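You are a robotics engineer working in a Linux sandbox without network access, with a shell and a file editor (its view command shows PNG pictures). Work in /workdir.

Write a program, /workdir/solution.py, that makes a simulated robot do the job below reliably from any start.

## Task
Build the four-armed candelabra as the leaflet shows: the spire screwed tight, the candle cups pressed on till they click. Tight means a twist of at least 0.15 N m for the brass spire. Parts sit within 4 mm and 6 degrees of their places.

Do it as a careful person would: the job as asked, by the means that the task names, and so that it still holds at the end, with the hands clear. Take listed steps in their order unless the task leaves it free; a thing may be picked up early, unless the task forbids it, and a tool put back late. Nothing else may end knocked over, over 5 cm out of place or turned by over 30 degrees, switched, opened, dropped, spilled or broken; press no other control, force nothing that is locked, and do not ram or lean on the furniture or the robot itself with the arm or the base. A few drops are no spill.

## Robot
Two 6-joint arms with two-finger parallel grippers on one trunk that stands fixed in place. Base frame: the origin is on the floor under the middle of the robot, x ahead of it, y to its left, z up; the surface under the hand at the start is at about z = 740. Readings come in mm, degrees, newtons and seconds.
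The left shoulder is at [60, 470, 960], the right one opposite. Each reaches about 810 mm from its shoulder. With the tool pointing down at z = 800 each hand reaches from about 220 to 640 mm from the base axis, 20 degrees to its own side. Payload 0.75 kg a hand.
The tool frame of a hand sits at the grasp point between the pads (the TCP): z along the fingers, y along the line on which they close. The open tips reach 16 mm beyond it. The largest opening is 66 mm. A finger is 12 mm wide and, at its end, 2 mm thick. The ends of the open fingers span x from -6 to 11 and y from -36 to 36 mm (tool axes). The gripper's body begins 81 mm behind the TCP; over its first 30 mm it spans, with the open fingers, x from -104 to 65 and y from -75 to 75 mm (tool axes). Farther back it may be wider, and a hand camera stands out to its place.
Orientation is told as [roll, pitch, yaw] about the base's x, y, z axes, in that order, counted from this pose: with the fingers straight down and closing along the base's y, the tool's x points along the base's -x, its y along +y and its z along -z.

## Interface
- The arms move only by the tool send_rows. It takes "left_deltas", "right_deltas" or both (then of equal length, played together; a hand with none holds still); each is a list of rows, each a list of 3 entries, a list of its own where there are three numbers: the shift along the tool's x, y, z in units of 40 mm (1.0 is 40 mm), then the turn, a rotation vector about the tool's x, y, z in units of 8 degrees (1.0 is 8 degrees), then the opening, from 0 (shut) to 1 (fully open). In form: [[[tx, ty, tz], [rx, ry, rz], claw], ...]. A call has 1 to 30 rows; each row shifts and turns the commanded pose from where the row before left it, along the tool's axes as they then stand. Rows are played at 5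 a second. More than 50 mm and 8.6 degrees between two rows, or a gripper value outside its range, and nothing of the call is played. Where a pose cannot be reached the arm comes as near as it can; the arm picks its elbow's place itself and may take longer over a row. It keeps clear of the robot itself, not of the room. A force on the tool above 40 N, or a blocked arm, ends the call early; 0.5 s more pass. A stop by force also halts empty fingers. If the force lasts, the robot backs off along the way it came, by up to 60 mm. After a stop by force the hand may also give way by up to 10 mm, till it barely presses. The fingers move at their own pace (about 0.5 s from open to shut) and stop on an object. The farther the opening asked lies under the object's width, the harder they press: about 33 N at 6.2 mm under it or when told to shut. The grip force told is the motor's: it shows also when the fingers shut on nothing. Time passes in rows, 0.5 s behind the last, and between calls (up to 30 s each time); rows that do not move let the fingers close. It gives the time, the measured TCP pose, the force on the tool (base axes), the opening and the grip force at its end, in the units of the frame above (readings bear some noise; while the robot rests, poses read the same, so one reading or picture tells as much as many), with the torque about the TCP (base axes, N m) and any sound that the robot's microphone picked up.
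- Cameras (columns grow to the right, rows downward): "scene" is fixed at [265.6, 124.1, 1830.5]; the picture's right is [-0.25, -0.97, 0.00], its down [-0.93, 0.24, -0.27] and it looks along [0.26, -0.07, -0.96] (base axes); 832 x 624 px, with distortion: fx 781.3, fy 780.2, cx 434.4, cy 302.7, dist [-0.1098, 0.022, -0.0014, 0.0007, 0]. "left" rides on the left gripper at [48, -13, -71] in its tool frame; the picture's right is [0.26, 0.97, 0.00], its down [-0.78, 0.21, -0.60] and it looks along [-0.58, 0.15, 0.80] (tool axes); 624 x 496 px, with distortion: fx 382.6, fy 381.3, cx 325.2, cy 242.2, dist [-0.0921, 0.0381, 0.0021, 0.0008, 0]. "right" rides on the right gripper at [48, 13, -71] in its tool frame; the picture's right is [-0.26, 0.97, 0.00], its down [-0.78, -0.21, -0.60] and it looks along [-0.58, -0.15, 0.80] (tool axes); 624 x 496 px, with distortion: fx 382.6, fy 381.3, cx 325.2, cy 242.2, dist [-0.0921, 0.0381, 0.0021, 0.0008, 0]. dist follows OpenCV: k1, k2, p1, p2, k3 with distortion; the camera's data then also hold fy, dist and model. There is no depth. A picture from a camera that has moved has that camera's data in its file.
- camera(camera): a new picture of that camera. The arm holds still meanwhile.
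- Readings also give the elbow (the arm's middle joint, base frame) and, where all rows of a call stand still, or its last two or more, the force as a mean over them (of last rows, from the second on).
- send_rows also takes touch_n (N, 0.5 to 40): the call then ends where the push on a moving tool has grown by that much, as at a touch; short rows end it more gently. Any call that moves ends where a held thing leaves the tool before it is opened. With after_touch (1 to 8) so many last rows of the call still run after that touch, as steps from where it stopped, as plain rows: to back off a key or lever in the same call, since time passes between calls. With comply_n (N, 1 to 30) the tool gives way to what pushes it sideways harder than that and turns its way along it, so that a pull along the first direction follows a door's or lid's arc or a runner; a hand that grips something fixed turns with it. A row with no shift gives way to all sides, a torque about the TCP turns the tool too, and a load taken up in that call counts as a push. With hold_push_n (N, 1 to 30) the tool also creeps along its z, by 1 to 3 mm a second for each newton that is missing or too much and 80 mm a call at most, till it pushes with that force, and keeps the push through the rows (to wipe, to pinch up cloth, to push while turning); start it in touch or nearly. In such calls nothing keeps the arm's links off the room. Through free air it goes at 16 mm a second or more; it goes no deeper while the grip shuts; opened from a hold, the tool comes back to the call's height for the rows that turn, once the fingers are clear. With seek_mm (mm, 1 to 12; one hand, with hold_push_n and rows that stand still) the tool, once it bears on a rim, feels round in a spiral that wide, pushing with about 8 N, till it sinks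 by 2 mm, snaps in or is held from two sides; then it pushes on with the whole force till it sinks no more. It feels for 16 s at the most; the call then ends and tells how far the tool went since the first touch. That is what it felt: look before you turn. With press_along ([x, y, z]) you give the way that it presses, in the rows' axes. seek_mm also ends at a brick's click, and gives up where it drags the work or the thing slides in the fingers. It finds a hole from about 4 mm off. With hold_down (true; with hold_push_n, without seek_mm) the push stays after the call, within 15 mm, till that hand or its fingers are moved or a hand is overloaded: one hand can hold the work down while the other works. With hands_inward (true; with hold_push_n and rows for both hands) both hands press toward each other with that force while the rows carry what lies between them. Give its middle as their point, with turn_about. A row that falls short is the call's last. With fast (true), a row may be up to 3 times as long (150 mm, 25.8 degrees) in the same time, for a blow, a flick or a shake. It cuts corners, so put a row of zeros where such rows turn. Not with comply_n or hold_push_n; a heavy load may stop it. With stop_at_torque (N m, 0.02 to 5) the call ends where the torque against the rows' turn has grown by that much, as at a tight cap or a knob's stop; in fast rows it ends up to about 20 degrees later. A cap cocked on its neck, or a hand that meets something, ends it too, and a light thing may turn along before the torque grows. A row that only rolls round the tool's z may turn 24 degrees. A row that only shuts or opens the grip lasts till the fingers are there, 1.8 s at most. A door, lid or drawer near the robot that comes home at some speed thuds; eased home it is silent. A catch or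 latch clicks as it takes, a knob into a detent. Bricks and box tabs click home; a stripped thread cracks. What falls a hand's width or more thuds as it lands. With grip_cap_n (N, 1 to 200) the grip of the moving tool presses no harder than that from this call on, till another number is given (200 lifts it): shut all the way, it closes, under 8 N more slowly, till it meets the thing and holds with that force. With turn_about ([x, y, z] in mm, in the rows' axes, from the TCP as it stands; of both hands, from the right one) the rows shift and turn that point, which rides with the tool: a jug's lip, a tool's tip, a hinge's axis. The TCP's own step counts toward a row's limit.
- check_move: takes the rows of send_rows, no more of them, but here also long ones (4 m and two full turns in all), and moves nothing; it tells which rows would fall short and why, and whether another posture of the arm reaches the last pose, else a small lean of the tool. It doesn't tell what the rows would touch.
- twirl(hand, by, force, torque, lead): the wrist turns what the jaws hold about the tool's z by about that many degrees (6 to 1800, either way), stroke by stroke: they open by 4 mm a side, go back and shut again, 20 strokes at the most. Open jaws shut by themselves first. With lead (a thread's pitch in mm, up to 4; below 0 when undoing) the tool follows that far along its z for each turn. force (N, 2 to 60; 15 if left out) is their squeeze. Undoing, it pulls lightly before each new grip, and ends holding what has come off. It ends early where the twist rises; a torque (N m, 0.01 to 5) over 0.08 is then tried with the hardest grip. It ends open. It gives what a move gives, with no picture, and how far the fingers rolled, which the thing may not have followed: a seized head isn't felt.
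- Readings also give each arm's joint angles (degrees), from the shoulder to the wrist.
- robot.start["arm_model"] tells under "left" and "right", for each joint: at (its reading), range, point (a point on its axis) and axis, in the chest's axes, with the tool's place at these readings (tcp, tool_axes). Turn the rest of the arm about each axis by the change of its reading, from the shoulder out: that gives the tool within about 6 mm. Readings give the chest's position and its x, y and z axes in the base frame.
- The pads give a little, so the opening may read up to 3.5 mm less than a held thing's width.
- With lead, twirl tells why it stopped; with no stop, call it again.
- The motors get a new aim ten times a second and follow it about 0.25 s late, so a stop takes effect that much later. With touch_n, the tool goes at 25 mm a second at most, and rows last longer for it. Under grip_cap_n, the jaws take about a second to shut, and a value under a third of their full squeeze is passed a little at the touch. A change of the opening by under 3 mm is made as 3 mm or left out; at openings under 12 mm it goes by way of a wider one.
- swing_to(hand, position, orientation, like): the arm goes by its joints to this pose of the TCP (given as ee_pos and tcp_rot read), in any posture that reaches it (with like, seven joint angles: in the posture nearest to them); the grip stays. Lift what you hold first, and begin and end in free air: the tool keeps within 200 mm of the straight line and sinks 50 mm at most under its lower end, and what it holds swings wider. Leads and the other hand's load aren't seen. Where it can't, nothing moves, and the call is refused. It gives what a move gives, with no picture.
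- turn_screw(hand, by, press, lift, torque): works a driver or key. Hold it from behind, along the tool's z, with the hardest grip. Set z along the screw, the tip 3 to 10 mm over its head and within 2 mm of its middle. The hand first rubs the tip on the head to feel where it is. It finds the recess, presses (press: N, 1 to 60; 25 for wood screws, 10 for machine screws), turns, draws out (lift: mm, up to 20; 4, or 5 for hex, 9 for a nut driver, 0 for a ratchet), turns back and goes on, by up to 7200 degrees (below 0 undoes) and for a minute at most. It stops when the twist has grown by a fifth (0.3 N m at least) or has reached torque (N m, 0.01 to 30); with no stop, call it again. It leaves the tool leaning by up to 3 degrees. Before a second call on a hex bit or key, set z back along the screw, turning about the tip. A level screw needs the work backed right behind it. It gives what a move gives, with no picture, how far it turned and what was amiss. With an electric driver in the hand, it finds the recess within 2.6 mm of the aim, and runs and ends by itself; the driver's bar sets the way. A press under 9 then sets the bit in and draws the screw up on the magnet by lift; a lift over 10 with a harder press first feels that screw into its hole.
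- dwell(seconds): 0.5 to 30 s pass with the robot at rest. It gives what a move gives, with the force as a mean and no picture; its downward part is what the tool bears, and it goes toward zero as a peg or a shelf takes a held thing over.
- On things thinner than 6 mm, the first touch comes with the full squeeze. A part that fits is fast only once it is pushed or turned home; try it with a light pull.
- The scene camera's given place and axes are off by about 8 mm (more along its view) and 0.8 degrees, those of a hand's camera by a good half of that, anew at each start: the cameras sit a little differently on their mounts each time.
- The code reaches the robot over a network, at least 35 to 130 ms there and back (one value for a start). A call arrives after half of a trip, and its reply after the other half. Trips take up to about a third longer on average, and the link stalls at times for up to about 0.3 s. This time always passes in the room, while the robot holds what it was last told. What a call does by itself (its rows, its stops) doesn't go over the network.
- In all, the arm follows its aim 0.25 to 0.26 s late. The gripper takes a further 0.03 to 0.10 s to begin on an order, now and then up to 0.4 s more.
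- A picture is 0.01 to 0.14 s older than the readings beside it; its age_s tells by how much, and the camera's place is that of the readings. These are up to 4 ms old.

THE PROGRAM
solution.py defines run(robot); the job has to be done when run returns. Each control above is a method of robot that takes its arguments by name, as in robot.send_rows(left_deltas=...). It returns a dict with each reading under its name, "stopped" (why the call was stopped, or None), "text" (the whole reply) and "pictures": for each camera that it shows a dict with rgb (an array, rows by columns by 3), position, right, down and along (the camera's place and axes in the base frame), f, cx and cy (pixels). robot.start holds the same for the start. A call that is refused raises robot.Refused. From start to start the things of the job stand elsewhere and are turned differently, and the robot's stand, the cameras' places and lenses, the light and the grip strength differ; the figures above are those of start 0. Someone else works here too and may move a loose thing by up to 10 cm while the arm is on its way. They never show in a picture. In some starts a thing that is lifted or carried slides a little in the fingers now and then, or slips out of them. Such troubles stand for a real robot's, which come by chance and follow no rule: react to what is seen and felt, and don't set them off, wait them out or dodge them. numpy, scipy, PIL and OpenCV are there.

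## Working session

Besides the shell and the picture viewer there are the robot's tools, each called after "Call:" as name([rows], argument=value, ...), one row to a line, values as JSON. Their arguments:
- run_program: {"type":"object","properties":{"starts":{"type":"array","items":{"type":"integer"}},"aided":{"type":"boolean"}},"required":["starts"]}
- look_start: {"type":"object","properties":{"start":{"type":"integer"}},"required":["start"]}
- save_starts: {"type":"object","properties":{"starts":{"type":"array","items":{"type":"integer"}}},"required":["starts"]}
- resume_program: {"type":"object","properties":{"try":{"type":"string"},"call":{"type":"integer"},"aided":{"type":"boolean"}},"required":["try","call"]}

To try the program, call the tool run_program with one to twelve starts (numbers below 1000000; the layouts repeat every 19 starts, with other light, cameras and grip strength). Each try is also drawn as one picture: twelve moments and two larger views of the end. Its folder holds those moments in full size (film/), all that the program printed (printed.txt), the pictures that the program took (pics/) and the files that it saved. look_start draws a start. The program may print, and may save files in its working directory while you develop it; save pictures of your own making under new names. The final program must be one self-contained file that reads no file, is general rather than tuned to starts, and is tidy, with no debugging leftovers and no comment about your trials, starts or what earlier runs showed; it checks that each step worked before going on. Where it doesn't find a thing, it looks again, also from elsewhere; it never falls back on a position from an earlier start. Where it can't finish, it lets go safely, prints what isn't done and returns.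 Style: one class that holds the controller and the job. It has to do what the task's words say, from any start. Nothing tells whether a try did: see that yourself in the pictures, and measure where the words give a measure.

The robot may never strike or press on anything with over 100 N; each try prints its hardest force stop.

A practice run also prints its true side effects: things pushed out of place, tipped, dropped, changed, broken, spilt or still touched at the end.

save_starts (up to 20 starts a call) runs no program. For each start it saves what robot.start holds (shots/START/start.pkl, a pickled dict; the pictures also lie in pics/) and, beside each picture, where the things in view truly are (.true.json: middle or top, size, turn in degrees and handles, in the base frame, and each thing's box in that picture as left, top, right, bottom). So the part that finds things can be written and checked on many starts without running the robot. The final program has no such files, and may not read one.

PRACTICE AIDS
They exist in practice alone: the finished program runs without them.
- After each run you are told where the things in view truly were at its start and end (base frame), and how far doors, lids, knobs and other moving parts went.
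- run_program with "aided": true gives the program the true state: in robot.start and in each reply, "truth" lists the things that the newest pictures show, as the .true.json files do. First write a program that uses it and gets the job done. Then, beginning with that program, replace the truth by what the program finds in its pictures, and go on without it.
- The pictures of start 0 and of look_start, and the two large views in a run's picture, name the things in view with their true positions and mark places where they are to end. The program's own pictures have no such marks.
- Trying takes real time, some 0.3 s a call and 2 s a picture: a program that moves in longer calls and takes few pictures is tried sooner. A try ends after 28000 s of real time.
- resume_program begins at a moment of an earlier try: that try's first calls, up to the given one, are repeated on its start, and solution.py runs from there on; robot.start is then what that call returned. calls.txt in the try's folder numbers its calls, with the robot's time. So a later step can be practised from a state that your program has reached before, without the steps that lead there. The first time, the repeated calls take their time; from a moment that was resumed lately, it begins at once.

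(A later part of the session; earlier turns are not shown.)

```bash
cd /workdir; cat src/a_kin.py src/b_cam.py src/c_shape.py
```

```text
"""Builds the four-armed candelabra with two soft arms and three cameras.

The robot first calibrates its joints and cameras from its own pictures. It then finds the
parts by fitting their outlines to the pictures, and assembles them in the leaflet's order.
Lengths are in mm, angles in radians; a pose is a 4 x 4 matrix in the base frame.
"""
from contextlib import suppress
from copy import copy
from functools import cache, partial
from itertools import product
from types import SimpleNamespace

import cv2
import numpy as np
from scipy import ndimage, sparse
from scipy.interpolate import CubicSpline
from scipy.spatial import ConvexHull, cKDTree
from scipy.spatial.transform import Rotation

rad, invert = np.radians, np.linalg.inv
HANDS = ("left", "right")
SIDE = {"left": -1, "right": 1}
OTHER = {"left": "right", "right": "left"}
UP = np.array([0.0, 0.0, 1.0])
TABLE = 740.0
OPEN = 66.0

# ---------------------------------------------------------------- poses


def unit(v):
    v = np.asarray(v, float)
    return v / np.maximum(np.linalg.norm(v, axis=-1, keepdims=True), 1e-12)


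def norm(v):
    return np.linalg.norm(v, axis=-1)


def turn(axis, angle):
    """Poses that turn about the x (0), y (1) or z (2) axis."""
    angle = np.asarray(angle, float)
    out = np.tile(np.eye(4), angle.shape + (1, 1))
    i, j = (axis + 1) % 3, (axis + 2) % 3
    out[..., i, i] = out[..., j, j] = np.cos(angle)
    out[..., j, i] = np.sin(angle)
    out[..., i, j] = -np.sin(angle)
    return out


def shift(x, y, z):
    x, y, z = np.broadcast_arrays(x, y, z)
    out = np.tile(np.eye(4), x.shape + (1, 1))
    out[..., :3, 3] = np.stack([x, y, z], -1)
    return out


def pose_of(rotation, place):
    out = shift(*place)
    out[:3, :3] = rotation
    return out


def facing(z, x, place):
    """The pose with this z axis whose x axis is nearest to x."""
    z = unit(z)
    x = unit(x - z * np.dot(x, z))
    return pose_of(np.column_stack([x, np.cross(z, x), z]), place)


def carry(pose, points):
    return points @ np.swapaxes(pose[..., :3, :3], -1, -2) + pose[..., None, :3, 3]


def nudged(pose, step):
    """The pose shifted by step[:3] and turned about its origin by step[3:], in base axes."""
    return pose_of(Rotation.from_rotvec(step[3:]).as_matrix() @ pose[:3, :3], pose[:3, 3] + step[:3])


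def step_between(start, end):
    spin = Rotation.from_matrix(end[:3, :3] @ start[:3, :3].T).as_rotvec()
    return np.r_[end[:3, 3] - start[:3, 3], spin]


def angle_between(a, b):
    return np.arccos(np.clip(np.sum(unit(a) * unit(b), -1), -1, 1))


# ---------------------------------------------------------------- the arms

UPPER_ARM, ELBOW_CRANK, FOREARM, HAND_LENGTH = 305.9, rad(11.23), 300.0, 199.75
JOINT_MIN = rad([-170, -100, 16, -171, 8, -171])
JOINT_MAX = rad([170, 69.9, 174, 171, 122, 171])
FINGERS_DOWN = np.diag([-1.0, 1.0, -1.0])


def shoulder(hand):
    return np.array([60.0, -470.0 * SIDE[hand], 960.0])


def links(hand, q):
    """Poses of the elbow, the wrist and the tool for joint angles q (..., 6)."""
    q, s = np.asarray(q, float), SIDE[hand]
    crank = shift(UPPER_ARM * np.sin(ELBOW_CRANK), 0, UPPER_ARM * np.cos(ELBOW_CRANK))
    elbow = shift(*shoulder(hand)) @ turn(2, s * q[..., 0]) @ turn(1, q[..., 1]) @ crank
    elbow = elbow @ turn(1, q[..., 2] - np.pi / 2)
    wrist = elbow @ shift(FOREARM, 0, 0) @ turn(0, s * q[..., 3])
    tool = wrist @ turn(1, q[..., 4]) @ turn(0, s * q[..., 5]) @ shift(HAND_LENGTH, 0, 0)
    return elbow, wrist, tool @ turn(1, np.pi / 2)


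def forward(hand, q):
    return links(hand, q)[2]


def inverse(hand, tool):
    """Joint angles for tool poses, with the wrist bent forward; NaN beyond the arm's length."""
    s = SIDE[hand]
    w = tool[..., :3, 3] - HAND_LENGTH * tool[..., :3, 2] - shoulder(hand)
    bearing, r, d = np.arctan2(w[..., 1], w[..., 0]), norm(w[..., :2]), norm(w)
    with np.errstate(invalid="ignore"):
        at_shoulder = np.arccos((UPPER_ARM**2 + d**2 - FOREARM**2) / (2 * UPPER_ARM * d))
        at_elbow = np.arccos((UPPER_ARM**2 + FOREARM**2 - d**2) / (2 * UPPER_ARM * FOREARM))
    q2 = np.arctan2(r, w[..., 2]) - at_shoulder - ELBOW_CRANK
    q3 = np.pi - at_elbow + ELBOW_CRANK
    m = turn(1, np.pi / 2 - q2 - q3) @ turn(2, -bearing) @ tool @ turn(1, -np.pi / 2)
    q4, q6 = np.arctan2(m[..., 1, 0], -m[..., 2, 0]), np.arctan2(m[..., 0, 1], m[..., 0, 2])
    q5 = np.arccos(np.clip(m[..., 0, 0], -1, 1))
    return np.stack([s * bearing, q2, q3, s * q4, q5, s * q6], -1)


def jacobian(hand, q):
    """How the tool's place and turn follow each joint (6 x 6)."""
    tool, moved = forward(hand, q), forward(hand, q + 1e-5 * np.eye(6))
    return np.column_stack([step_between(tool, m) for m in moved]) / 1e-5


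def gravity_torque(hand, q, load=0.0):
    """Rough torque on each joint, in N m, of the arm's own weight and of so many kg at the tool."""
    def energy(angles):
        elbow, wrist, tool = links(hand, angles)
        gripper = tool[..., 2, 3] - 110 * tool[..., 2, 2] - 8 * tool[..., 2, 0]
        return 9.81e-3 * (0.83 * elbow[..., 2, 3] + 0.48 * wrist[..., 2, 3] + 0.7 * gripper + load * tool[..., 2, 3])
    q = np.asarray(q, float)[..., None, :]
    return (energy(q) - energy(q + 1e-4 * np.eye(6))) / 1e-4


def read_pose(reply, hand):
    spin = Rotation.from_euler("xyz", reply[hand + "_tcp_rot"], degrees=True).as_matrix()
    return pose_of(spin @ FINGERS_DOWN, reply[hand + "_ee_pos"])


def read_joints(reply, hand):
    """Motor angles, refined beyond their rounding by the finer reading of the tool's place."""
    q = rad(np.delete(reply[hand + "_joint angles"], 2))
    weight = 1 / np.r_[[0.07] * 3, rad([0.04] * 9)]
    lever = np.vstack([jacobian(hand, q), np.eye(6)])
    miss = np.r_[step_between(forward(hand, q), read_pose(reply, hand)), np.zeros(6)]
    return q + np.linalg.lstsq(lever * weight[:, None], miss * weight, rcond=None)[0]


# ---------------------------------------------------------------- cameras and calibration


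def project(view, points):
    """Pixels and depths of points in the base frame."""
    local = (points - view.pose[:3, 3]) @ view.pose[:3, :3]
    depth = local[..., 2]
    x, y = (np.clip(local[..., i] / np.maximum(depth, 1.0), -1.5, 1.5) for i in (0, 1))
    k1, k2, p1, p2, k3 = view.dist
    r2 = x * x + y * y
    gain = 1 + r2 * (k1 + r2 * (k2 + r2 * k3))
    u = x * gain + 2 * p1 * x * y + p2 * (r2 + 2 * x * x)
    v = y * gain + 2 * p2 * x * y + p1 * (r2 + 2 * y * y)
    return np.stack([u * view.lens[0, 0] + view.lens[0, 2], v * view.lens[1, 1] + view.lens[1, 2]], -1), depth


def undistort(view, pixels):
    pixels = np.asarray(pixels, float).reshape(-1, 1, 2)
    return cv2.undistortPointsIter(pixels, view.lens, view.dist, None, None, (3, 30, 1e-9))[:, 0]


def told_camera_pose(picture):
    return facing(np.array(picture["along"]), np.array(picture["right"]), picture["position"])


def keypoints(view):
    grey = cv2.cvtColor(view.rgb, cv2.COLOR_RGB2GRAY)
    marks, codes = cv2.SIFT_create(1500, contrastThreshold=0.012).detectAndCompute(grey, None)
    pixels = np.array([m.pt for m in marks]) - 0.25
    return pixels, undistort(view, pixels), np.sqrt(codes / codes.sum(1, keepdims=True))


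def feature_tracks(views):
    """Marks seen in several views: view index, track index and ideal image point of each sighting."""
    marks = [keypoints(v) for v in views]
    first = np.cumsum([0] + [len(m[0]) for m in marks])
    pairs = []
    for i, (pixels_a, rays_a, codes_a) in enumerate(marks):
        for j, (pixels_b, rays_b, codes_b) in enumerate(marks[:i]):
            likeness = codes_a @ codes_b.T
            a, b = np.arange(len(codes_a)), likeness.argmax(1)
            mutual, best = likeness.argmax(0)[b] == a, likeness[a, b]
            likeness[a, b] = 0
            keep = mutual & (1 - best < 0.6 * (1 - likeness.max(1))) & (norm(pixels_a - pixels_b[b]) > 3)
            a, b = a[keep], b[keep]
            if len(a) < 16:
                continue
            _, fits = cv2.findEssentialMat(rays_a[a], rays_b[b], np.eye(3), cv2.RANSAC, 0.999, 0.002)
            if fits is not None and fits.sum() >= 14:
                pairs.append(np.c_[a + first[i], b + first[j]][fits[:, 0] > 0])
    pairs = np.concatenate(pairs)
    graph = sparse.coo_matrix((np.ones(len(pairs)), pairs.T), (first[-1],) * 2)
    track = sparse.csgraph.connected_components(graph, directed=False)[1]
    view = np.repeat(np.arange(len(views)), np.diff(first))
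    sightings = np.bincount(track)
    distinct = np.bincount(np.unique(np.c_[track, view], axis=0)[:, 0])
    keep = ((sightings >= 2) & (sightings == distinct))[track]
    rays = np.concatenate([m[1] for m in marks])
    return view[keep], np.unique(track[keep], return_inverse=True)[1], rays[keep]


def adjust_bundle(views, cameras_at, spread):
    """Finds the errors (of this prior spread) under which cameras_at(errors) makes the views agree.

    Returns the errors, their covariance, the marks' places and each view's count of sightings."""
    view, track, rays = feature_tracks(views)
    count, size, focal = len(views), len(spread), np.array([v.lens[0, 0] for v in views])[view]
    errors, jitter = np.zeros(size), np.zeros((count, 6))
    prior = 1 / np.r_[spread, np.tile(np.r_[[0.25] * 3, rad([0.05] * 3)], count)] ** 2
    poses = cameras_at(errors)
    sight = unit(np.einsum("nij,nj->ni", poses[view, :3, :3], np.c_[rays, np.ones(len(rays))]))
    across = np.eye(3) - sight[:, :, None] * sight[:, None]
    normal, pull = np.tile(1e-3 * np.eye(3), (track.max() + 1, 1, 1)), np.tile([0.65, 0, 0.78], (track.max() + 1, 1))
    np.add.at(normal, track, across)
    np.add.at(pull, track, np.einsum("nij,nj->ni", across, poses[view, :3, 3]))
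    places = np.linalg.solve(normal, pull[..., None])[..., 0]
    rows = np.arange(len(view) + 1)
    for sweep in range(36):
        bare = cameras_at(errors)
        if sweep % 6 == 0:
            lever = np.column_stack([np.ravel([step_between(a, b) for a, b in zip(bare, cameras_at(errors + e))])
                                     for e in 1e-5 * np.eye(size)]) / 1e-5
            lever = np.hstack([lever, np.eye(6 * count)])
        poses = np.array([nudged(p, j) for p, j in zip(bare, jitter)])[view]
        offset = places[track] - poses[:, :3, 3]
        local = np.einsum("nji,nj->ni", poses[:, :3, :3], offset)
        depth = np.maximum(local[:, 2:], 30)
        miss = (local[:, :2] / depth - rays) * focal[:, None]
        weight = 1 / (0.35 * np.sqrt(1 + (norm(miss) / max(0.5, 30 * 0.8**sweep)) ** 2))
        slope = np.concatenate([np.tile(np.eye(2), (len(view), 1, 1)), -(local[:, :2] / depth)[..., None]], 2)
        by_place = slope @ np.swapaxes(poses[:, :3, :3], 1, 2) * (focal * weight / depth[:, 0])[:, None, None]
        by_camera = np.concatenate([-by_place, np.cross(by_place, offset[:, None])], 2)
        miss_weighted = (miss * weight[:, None]).ravel()
        cam = sparse.bsr_matrix((by_camera, view, rows), (2 * len(view), 6 * count)).tocsr()
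        mark = sparse.bsr_matrix((by_place, track, rows), (2 * len(view), places.size)).tocsr()
        normal = np.tile(2e-4 * np.eye(3), (len(places), 1, 1))
        np.add.at(normal, track, np.swapaxes(by_place, 1, 2) @ by_place)
        loose = sparse.bsr_matrix((np.linalg.inv(normal), np.arange(len(places)), np.arange(len(places) + 1)))
        tie, mark_pull = cam.T @ mark, mark.T @ miss_weighted
        stiffness = lever.T @ (cam.T @ cam - tie @ loose @ tie.T).toarray() @ lever + np.diag(prior)
        pull = lever.T @ (cam.T @ miss_weighted - tie @ (loose @ mark_pull)) + prior * np.r_[errors, jitter.ravel()]
        step = -np.linalg.solve(stiffness, pull)
        errors, jitter = errors + step[:size], jitter + step[size:].reshape(-1, 6)
        places = places - (loose @ (mark_pull + tie.T @ (lever @ step))).reshape(-1, 3)
    good = norm(miss) < 1
    sure = np.bincount(track[good], minlength=len(places)) >= 3
    return SimpleNamespace(errors=errors, covariance=np.linalg.inv(stiffness)[:size, :size], marks=places[sure],
                           sightings=np.bincount(view[good], minlength=count), jitter=jitter)


# ---------------------------------------------------------------- shapes of the parts

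GRAIN = 0.9


def lattice(*axes):
    return np.stack(np.meshgrid(*axes, indexing="ij"), -1).reshape(-1, len(axes))


def skin(rings, square=False, grain=GRAIN):
    """Surface points and normals of rings: centre (3), axis (3), radius, radial and axial normal."""
    count = 4 * (1.7 * rings[:, 6] / grain + 1).astype(int)
    angle = np.concatenate([2 * np.pi * (np.arange(n) + 0.5) / n for n in count])[:, None]
    rings = np.repeat(rings, count, 0)
    spoke = out = np.cos(angle) * np.cross([0, 1, 0], rings[:, 3:6]) + np.sin(angle) * [0, 1, 0]
    if square:
        spoke = spoke / np.abs(spoke).max(1, keepdims=True)
        out = np.trunc(spoke)
    return rings[:, :3] + rings[:, 6:7] * spoke, rings[:, 7:8] * out + rings[:, 8:9] * rings[:, 3:6]


def turned(profile, at=(0, 0, 0), square=False):
    """A round or square solid from its outline (radius, height, radius, ...), from the bottom up."""
    def rings_of(places, normals):
        return np.c_[np.outer(places[:, 1], UP) + at, np.tile(UP, (len(places), 1)), places[:, 0], normals]

    profile = np.reshape(profile, (-1, 2)).astype(float)
    sides = np.diff(profile, axis=0)
    outward = unit(sides) @ [[0, -1], [1, 0]]
    count = (norm(sides) / GRAIN).astype(int) + 1
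    places = np.concatenate([np.linspace(a, a + d, 2 * n + 1)[1::2] for a, d, n in zip(profile, sides, count)])
    rings = rings_of(places, np.repeat(outward, count, 0))
    convex = np.sum(sides[1:] * outward[:-1], 1) < 0
    corners, before = skin(rings_of(profile[1:-1], outward[:-1])[convex], square)
    creases = [np.c_[corners, before, skin(rings_of(profile[1:-1], outward[1:])[convex], square)[1]]]
    walls = rings[rings[:, 7] > 0.2]
    for x, y in [(1, 1), (1, -1), (-1, 1), (-1, -1)] * square:
        faces = [np.outer(walls[:, 7], way) + np.outer(walls[:, 8], UP) for way in ([x, 0, 0], [0, y, 0])]
        creases.append(np.hstack([walls[:, :3] + np.outer(walls[:, 6], [x, y, 0])] + faces))
    return SimpleNamespace(skin=np.hstack(skin(rings, square)), creases=np.vstack(creases),
                           rings=walls[:0] if square else walls)


def tube(path, radius):
    """A bent rod through these (x, z) points."""
    path = np.insert(np.reshape(path, (-1, 2)), 1, 0, axis=1).astype(float)
    along = np.r_[0, np.cumsum(norm(np.diff(path, axis=0)))]
    curve, marks = CubicSpline(along, path), np.arange(0, along[-1], GRAIN)
    rings = np.c_[curve(marks), unit(curve(marks, 1)), np.tile([radius, 1, 0], (len(marks), 1))]
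    return SimpleNamespace(skin=np.hstack(skin(rings)), creases=np.zeros((0, 9)), rings=rings)


def bar(low, high, grain=GRAIN):
    """A box between two corners."""
    points = lattice(*[np.linspace(a, b, int((b - a) / grain) + 2) for a, b in zip(low, high)])
    out = (points == high).astype(float) - (points == low)
    faces = np.abs(out).sum(1)
    edges = out[faces == 2]
    first = edges * (np.abs(edges).cumsum(1) == 1)
    return SimpleNamespace(skin=np.c_[points, unit(out)][faces > 0], rings=np.zeros((0, 9)),
                           creases=np.c_[points[faces == 2], first, edges - first])


def moved(piece, pose):
    def move(table):
        turned_columns = [table[:, i:i + 3] @ pose[:3, :3].T for i in range(3, min(table.shape[1], 9), 3)]
        return np.hstack([carry(pose, table[:, :3])] + turned_columns)
    return SimpleNamespace(skin=move(piece.skin), creases=move(piece.creases),
                           rings=np.c_[move(piece.rings[:, :6]), piece.rings[:, 6:]])


def cropped(piece, centre, radius):
    return SimpleNamespace(**{key: table[norm(table[:, :3] - centre) < radius] for key, table in vars(piece).items()})


def thinned(points, spacing):
    return points[np.sort(np.unique(np.floor(points[:, :3] / spacing) @ [1e8, 1e4, 1], return_index=True)[1])]


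def solid(pieces, folds=1, rod=False):
    """Joins pieces. It looks the same after so many turns about z (0: round), and may have the steel rod on z.

    The core lies just under the skin and tells what the solid hides."""
    shape = SimpleNamespace(**{key: np.vstack([getattr(p, key) for p in pieces]) for key in ("skin", "creases", "rings")},
                            folds=folds, rod=rod)
    shape.core = thinned(shape.skin[:, :3] - 1.3 * shape.skin[:, 3:], 0.9).astype(np.float32)
    shape.cloud, shape.screen = thinned(shape.skin, 2.5), thinned(shape.core, 2.0)
    shape.inner = (shape.cloud[:, :3] - 2 * shape.cloud[:, 3:])[::len(shape.cloud) // 120 + 1]
    low, high = shape.cloud[:, :3].min(0), shape.cloud[:, :3].max(0)
    shape.middle = (low + high) / 2
    shape.reach = norm(shape.cloud[:, :3] - shape.middle).max()
    return shape
```

```bash
cd /workdir; cat src/e_find.py
```

```text
# ---------------------------------------------------------------- finding things

CELL = 2.0
TABLE_LOW, TABLE_HIGH = np.array([216.0, -680.0, 734.0]), np.array([824.0, 600.0, 846.0])


def read_map(view, image, points):
    pixels = np.clip(np.rint(project(view, points)[0]).astype(int), 0, np.array(image.shape[::-1]) - 1)
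    return image[pixels[:, 1], pixels[:, 0]]


def find_tray(views):
    """The tray's pose, from its green felt and then from its edges."""
    xs, ys = np.arange(250, 800, 4.0), np.arange(-600, 600, 4.0)
    points, green = lattice(xs, ys, [TABLE + FELT]), 0
    for view in views:
        green = green + in_sight(view, points) * (read_map(view, colour_ratios(view.rgb)[1], points) - view.cast[0] < -0.25)
    patches, _ = ndimage.label(np.reshape(green > 1, (len(xs), len(ys))))
    felt = points[patches.ravel() == np.bincount(patches[patches > 0], minlength=2)[1:].argmax() + 1]
    centre, _, angle = cv2.minAreaRect(felt[:, :2].astype(np.float32))
    guess = shift(*centre, TABLE) @ turn(2, rad((angle + 45) % 90 - 45))
    return fit([belief(make_tray(), guess, (10.0, 0.01))], views, (10, 6, 3, 2), cover_of([]), budget=400).pose


def find_leaflet(marks):
    """The pose of the leaning leaflet's lower edge, from the marks on its print."""
    marks = marks[(marks[:, 2] > 785) & (marks[:, 2] < 1020) & (np.abs(marks[:, 0] - 290 - 0.57 * marks[:, 2]) < 70)]
    terms, weight = np.c_[np.ones(len(marks)), marks[:, 1]], np.ones(len(marks))
    ahead = marks[:, 0] - 0.57 * (marks[:, 2] - TABLE)
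    for _ in range(20):
        line = np.linalg.lstsq(terms * weight[:, None], ahead * weight, rcond=None)[0]
        weight = 1 / np.hypot(1, (terms @ line - ahead) / 2)
    middle = np.mean(np.percentile(marks[weight > 0.5, 1], [0.5, 99.5]))
    return shift(line[0] + line[1] * middle, middle, TABLE) @ turn(2, -np.arctan(line[1]))


def in_chunks(table, size):
    return np.array_split(table, len(table) // size + 1)


def metal_volume(views, low, high):
    """For each cell, how well the views agree that metal is there, from 0 to 50; copper counts below zero."""
    counts = np.ceil((high - low) / (4 * CELL)).astype(int)
    volume, metal = np.zeros(counts * 4, np.int8), [colour_maps(v)[..., 3] for v in views]
    grown = [cv2.dilate(np.abs(m).astype(np.uint8), np.ones((13, 13))) for m in metal]
    for blocks in in_chunks(lattice(*map(np.arange, counts)) * 4, 3000):
        centres = low + (blocks + 1.5) * CELL
        seen = np.array([in_sight(v, centres, margin=3.0) for v in views])
        votes = sum(s * read_map(v, m, centres) / MAP_SCALE for v, m, s in zip(views, grown, seen))
        likely = (votes > 0.6 * seen.sum(0)) & (seen.sum(0) >= 2)
        cells = (blocks[likely, None] + lattice(*[np.arange(4)] * 3)).reshape(-1, 3)
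        seen, share = np.repeat(seen[:, likely], 64, 1), np.zeros((2, len(cells)))
        for view, image, mine in zip(views, metal, seen):
            found = read_map(view, image, low + cells[mine] * CELL) / MAP_SCALE
            share[:, mine] += [np.abs(found), found]
        volume[tuple(cells.T)] = (share[0] / seen.sum(0)) ** 3 * np.where(share[1] < -0.2 * share[0], -50, 50)
    return volume


def spread_out(points, count):
    """So many of the points, each as far as can be from those before it."""
    chosen, distance = [], norm(points - points.mean(0)) + 1000
    for _ in range(count):
        chosen.append(points[distance.argmax()])
        distance = np.minimum(distance, norm(points - chosen[-1]))
    return np.array(chosen)


def orientations(folds, step, most_tilt):
    """Turns, about a step apart, that look different on a shape with so many folds (0: round)."""
    tilts = np.arange(0, most_tilt + 1e-6, step)
    ways = np.array([(t, a) for t in tilts for a in np.arange(0, 2 * np.pi - step / 2, step / max(np.sin(t), 1e-3))])
    spins = turn(2, np.arange(0, 2 * np.pi / folds - 1e-6, step) if folds else [0.0])
    return ((turn(2, ways[:, 1]) @ turn(1, ways[:, 0]))[:, None] @ spins).reshape(-1, 4, 4)


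@cache
def template(kind):
    """Probes inside and around a shape, in many orientations, and the weight of each."""
    shape, (anchor, most_tilt) = SHAPES[kind], SEARCH[kind]
    cloud, tree = shape.cloud[shape.cloud[:, 2] < (28 if kind == "foot" else 99)], cKDTree(shape.cloud[:, :3])
    exposed = np.all([tree.query(cloud[:, :3] + d * cloud[:, 3:])[0] > 0.85 * d for d in (4.5, 9)], 0)
    around = spread_out(cloud[exposed], 96)
    inside = spread_out(cloud, 48)
    probes = np.vstack([inside[:, :3] - 2.2 * inside[:, 3:], around[:, :3] + 4.5 * around[:, 3:]]) - anchor
    turns = orientations(0, rad(4), rad(most_tilt)) if kind == "foot" else orientations(shape.folds, rad(15), rad(most_tilt))
    sideways = np.clip(1.05 - 1.4 * np.abs(turns[:, 2, :3] @ around[:, 3:].T), 0.02, 1)
    weights = np.hstack([np.full((len(turns), 48), 1 / 48), -0.8 * sideways / sideways.sum(1, keepdims=True)])
    return turns @ shift(*-np.array(anchor)), np.rint(carry(turns, probes) / CELL).astype(np.int32), weights.T.astype(np.float32)


def propose(kind, volume, low, count):
    """Distinct poses at which the shape fills the volume best and has free space around it."""
    shape, (turns, probes, weights) = SHAPES[kind], template(kind)
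    border = np.abs(probes).max() + 1
    field = np.pad(np.maximum(volume, 0).astype(np.uint8), border)
    offsets = (probes @ field.strides).T.astype(np.int32)
    cells = 2 * np.argwhere(ndimage.uniform_filter(volume, 3)[::2, ::2, ::2] > 19)
    seeds, field = ((cells + border) @ field.strides).astype(np.int32), field.ravel()
    if not len(seeds):
        return []

    def first_look(some):
        return sum(field[some[:, None] + offsets[k]] for k in range(5))

    tally = 16 * np.cumsum(np.bincount(first_look(seeds[::16]).ravel(), minlength=256)[::-1])[::-1]
    least = max(50, np.argmax(tally < 500000) - 1)
    seed, way = sparse.vstack([sparse.coo_matrix(first_look(some) >= least) for some in in_chunks(seeds, 100)]).nonzero()
    score = sum(field[seeds[seed] + offset[way]] * weight[way] for offset, weight in zip(offsets, weights)) / 50
    order, poses = np.argsort(-score)[:40000], []
    found, score = shift(*(low + cells[seed[order]] * CELL).T) @ turns[way[order]], score[order]
    marks = [[0, 0, -22], [0, 0, 28], [PIN, 0, 45]] if kind == "arm" else [[0, 0, 0], [0, 0, 40]]
    places, middles = carry(found, np.array(marks)), carry(found, shape.middle[None])[:, 0]
    while len(poses) < count and len(score) and score.max() > 0.08:
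        best = score.argmax()
        poses.append(found[best])
        score[norm(places - places[best]).max(1) < 12] = 0
        score[norm(middles - middles[best]) < 20] *= 0.85
    return poses


def carve(volume, low, shape, pose, margin):
    """Empties the cells in and near a shape."""
    points, cells = carry(pose, shape.cloud[:, :3]), np.argwhere(volume)
    cells = cells[norm(low + cells * CELL - points.mean(0)) < 2 * shape.reach]
    distance, nearest = cKDTree(points).query(low + cells * CELL)
    inside = np.sum((low + cells * CELL - points[nearest]) * (shape.cloud[nearest, 3:] @ pose[:3, :3].T), 1) < 0
    volume[tuple(cells[(distance < margin) | (inside & (distance < 20))].T)] = 0


def overlap(a, b):
    """The share of the smaller part that runs through the other."""
    a, b = sorted((a, b), key=lambda part: len(SHAPES[part.kind].cloud))
    points, cloud = carry(invert(b.pose) @ a.pose, SHAPES[a.kind].inner), SHAPES[b.kind].cloud
    distance, nearest = cKDTree(cloud[:, :3]).query(points)
    return np.mean((np.sum((points - cloud[nearest, :3]) * cloud[nearest, 3:], 1) < 0) & (distance < 15) | (distance < 2))


def cover_of(parts):
    return np.vstack([np.zeros((0, 3))] + [carry(p.pose, SHAPES[p.kind].screen) for p in parts]).astype(np.float32)


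def joint_shape(parts):
    """Several parts as one shape, in the frame of the first."""
    return solid([moved(SHAPES[p.kind], invert(parts[0].pose) @ p.pose) for p in parts], rod=parts[0].kind == "foot")


def move_together(parts, pose):
    """Moves the first part to this pose and the others with it."""
    change = pose @ invert(parts[0].pose)
    for part in parts:
        part.pose = change @ part.pose


def over_floor(tray, points):
    """How high points lie over the table or the tray."""
    local = carry(invert(tray), points)
    return local[..., 2] - FELT * np.all(np.abs(local[..., :2]) < TRAY_HALF, -1)


def judge(kind, pose, views, cover, tray, spans=(3, 2), budget=110):
    """A part fitted from this guess, with a merit that tells how well it explains the pictures."""
    shape = SHAPES[kind]
    views = best_views(views, shape, pose, 6)
    cover = cover[norm(cover[:, :2] - pose[:2, 3]) < 200]
    part = fit([belief(shape, pose, (6.0, 0.25))], views, spans, cover, budget=budget)
    lowest = np.percentile(over_floor(tray, carry(part.pose, shape.cloud[:, :3])), 0.5)
    resting = np.interp(lowest, [-9, -3, 10, 14], [0.5, 1, 1, 0.85]) * (1 + 0.03 * part.pose[2, 2])
    coloured = min(1, filled(shape, part.pose, views, cover, PAINT[kind]) / 0.75)
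    merit = part.support / USUAL_SUPPORT[kind] * min(1, part.count / 150) * coloured * resting
    return SimpleNamespace(kind=kind, pose=part.pose, merit=merit)


def rested(kind, pose, tray):
    """The pose moved up or down onto the floor."""
    return shift(0, 0, -np.percentile(over_floor(tray, carry(pose, SHAPES[kind].cloud[:, :3])), 0.3)) @ pose


def look_alikes(part):
    """Poses at which a part looks much the same as at its own."""
    if part.kind == "foot":
        return part.pose @ turn(2, rad([0, 22.5, 45, 67.5]))
    waist = shift(0, 0, dict(hub=13.4, pan=9, knop=17, stem=30, cup=25).get(part.kind, 0))
    return [part.pose] + [part.pose @ waist @ turn(0, np.pi) @ invert(waist)] * bool(waist[2, 3])


def find_parts(views, wanted, volume, low, known, tray, least_merit):
    """Looks for so many parts of each kind in the volume, apart from the known ones."""
    found = []
    for part in known:
        carve(volume, low, SHAPES[part.kind], part.pose, 9 if part.kind == "foot" else 4)
    for kinds, effort, least in [(("foot", "knop"), 5, 0.7), (wanted, 4, 0.75), (wanted, 16, 0.7), (wanted, 40, 0)]:
        missing = {kind: wanted.get(kind, 0) - sum(p.kind == kind for p in found) for kind in kinds}
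        cover, pool = cover_of(known + found), []
        for kind in (kind for kind in kinds if missing[kind]):
            guesses = propose(kind, PAINT[kind] * volume, low, effort + 3 * missing[kind])
            spans = (12, 8, 5, 3) if kind == "foot" else (5, 3)
            rough = sorted((judge(kind, pose, views, cover, tray, spans, 70) for pose in guesses), key=lambda p: -p.merit)
            fine = [judge(kind, pose, views, cover, tray) for p in rough[:effort // 4 + 2 * missing[kind]] for pose in look_alikes(p)]
            fine = sorted(fine, key=lambda p: -p.merit)
            pool += fine + [judge(kind, rested(kind, p.pose, tray), views, cover, tray, (3, 3, 2)) for p in fine[:2 * missing[kind]]]
        for part in sorted(pool, key=lambda p: -p.merit):
            if missing[part.kind] and part.merit > max(least, least_merit) and all(overlap(part, p) < 0.12 for p in known + found):
                found.append(part)
                missing[part.kind] -= 1
                carve(volume, low, SHAPES[part.kind], part.pose, 9 if part.kind == "foot" else 4)
    return found


def filled(shape, pose, views, cover, paint):
    """The share of the shape's visible picture that has its colour."""
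    points, found = carry(pose, shape.inner), [np.zeros(1)]
    for view in views:
        around = project(view, points[in_sight(view, points, cover)])[0][:, None] + [[-1.5, 0], [1.5, 0], [0, 1.5], [0, -1.5]]
        found += [(paint * sample(view, around)[..., 3]).max(1)] if len(around) else []
    return np.mean(np.clip(np.concatenate(found), 0, 1))


def best_views(views, shape, pose, count):
    """The views that show most of the shape, and largest."""
    points = carry(pose, shape.inner)
    worth = np.array([in_sight(v, points).mean() ** 2 * v.lens[0, 0] / norm(v.pose[:3, 3] - points[0]) for v in views])
    return [views[i] for i in np.argsort(-worth)[:count] if worth[i] > 0.1]


SHAPES = make_shapes()
# For each kind: a point deep inside it, and the largest tilt at which it is looked for.
SEARCH = dict(foot=((0, 0, 16), 16), knop=((0, 0, 17), 180), hub=((0, 0, 25), 180), stem=((0, 0, 26), 180), pan=((0, 0, 5), 180),
              cup=((0, 0, 22), 180), spire=((0, 0, 9), 180), arm=((0, 0, 12), 180))
PAINT = dict.fromkeys(SEARCH, 1) | {"knop": -1}
COUNT = dict(foot=1, stem=1, hub=1, knop=1, spire=1, arm=4, pan=4, cup=4)
USUAL_SUPPORT = dict(foot=0.35, stem=0.46, hub=0.42, knop=0.44, spire=0.5, arm=0.46, pan=0.55, cup=0.35)
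LEAST_MERIT, LEAST_SUPPORT = 0.55, 0.1
```

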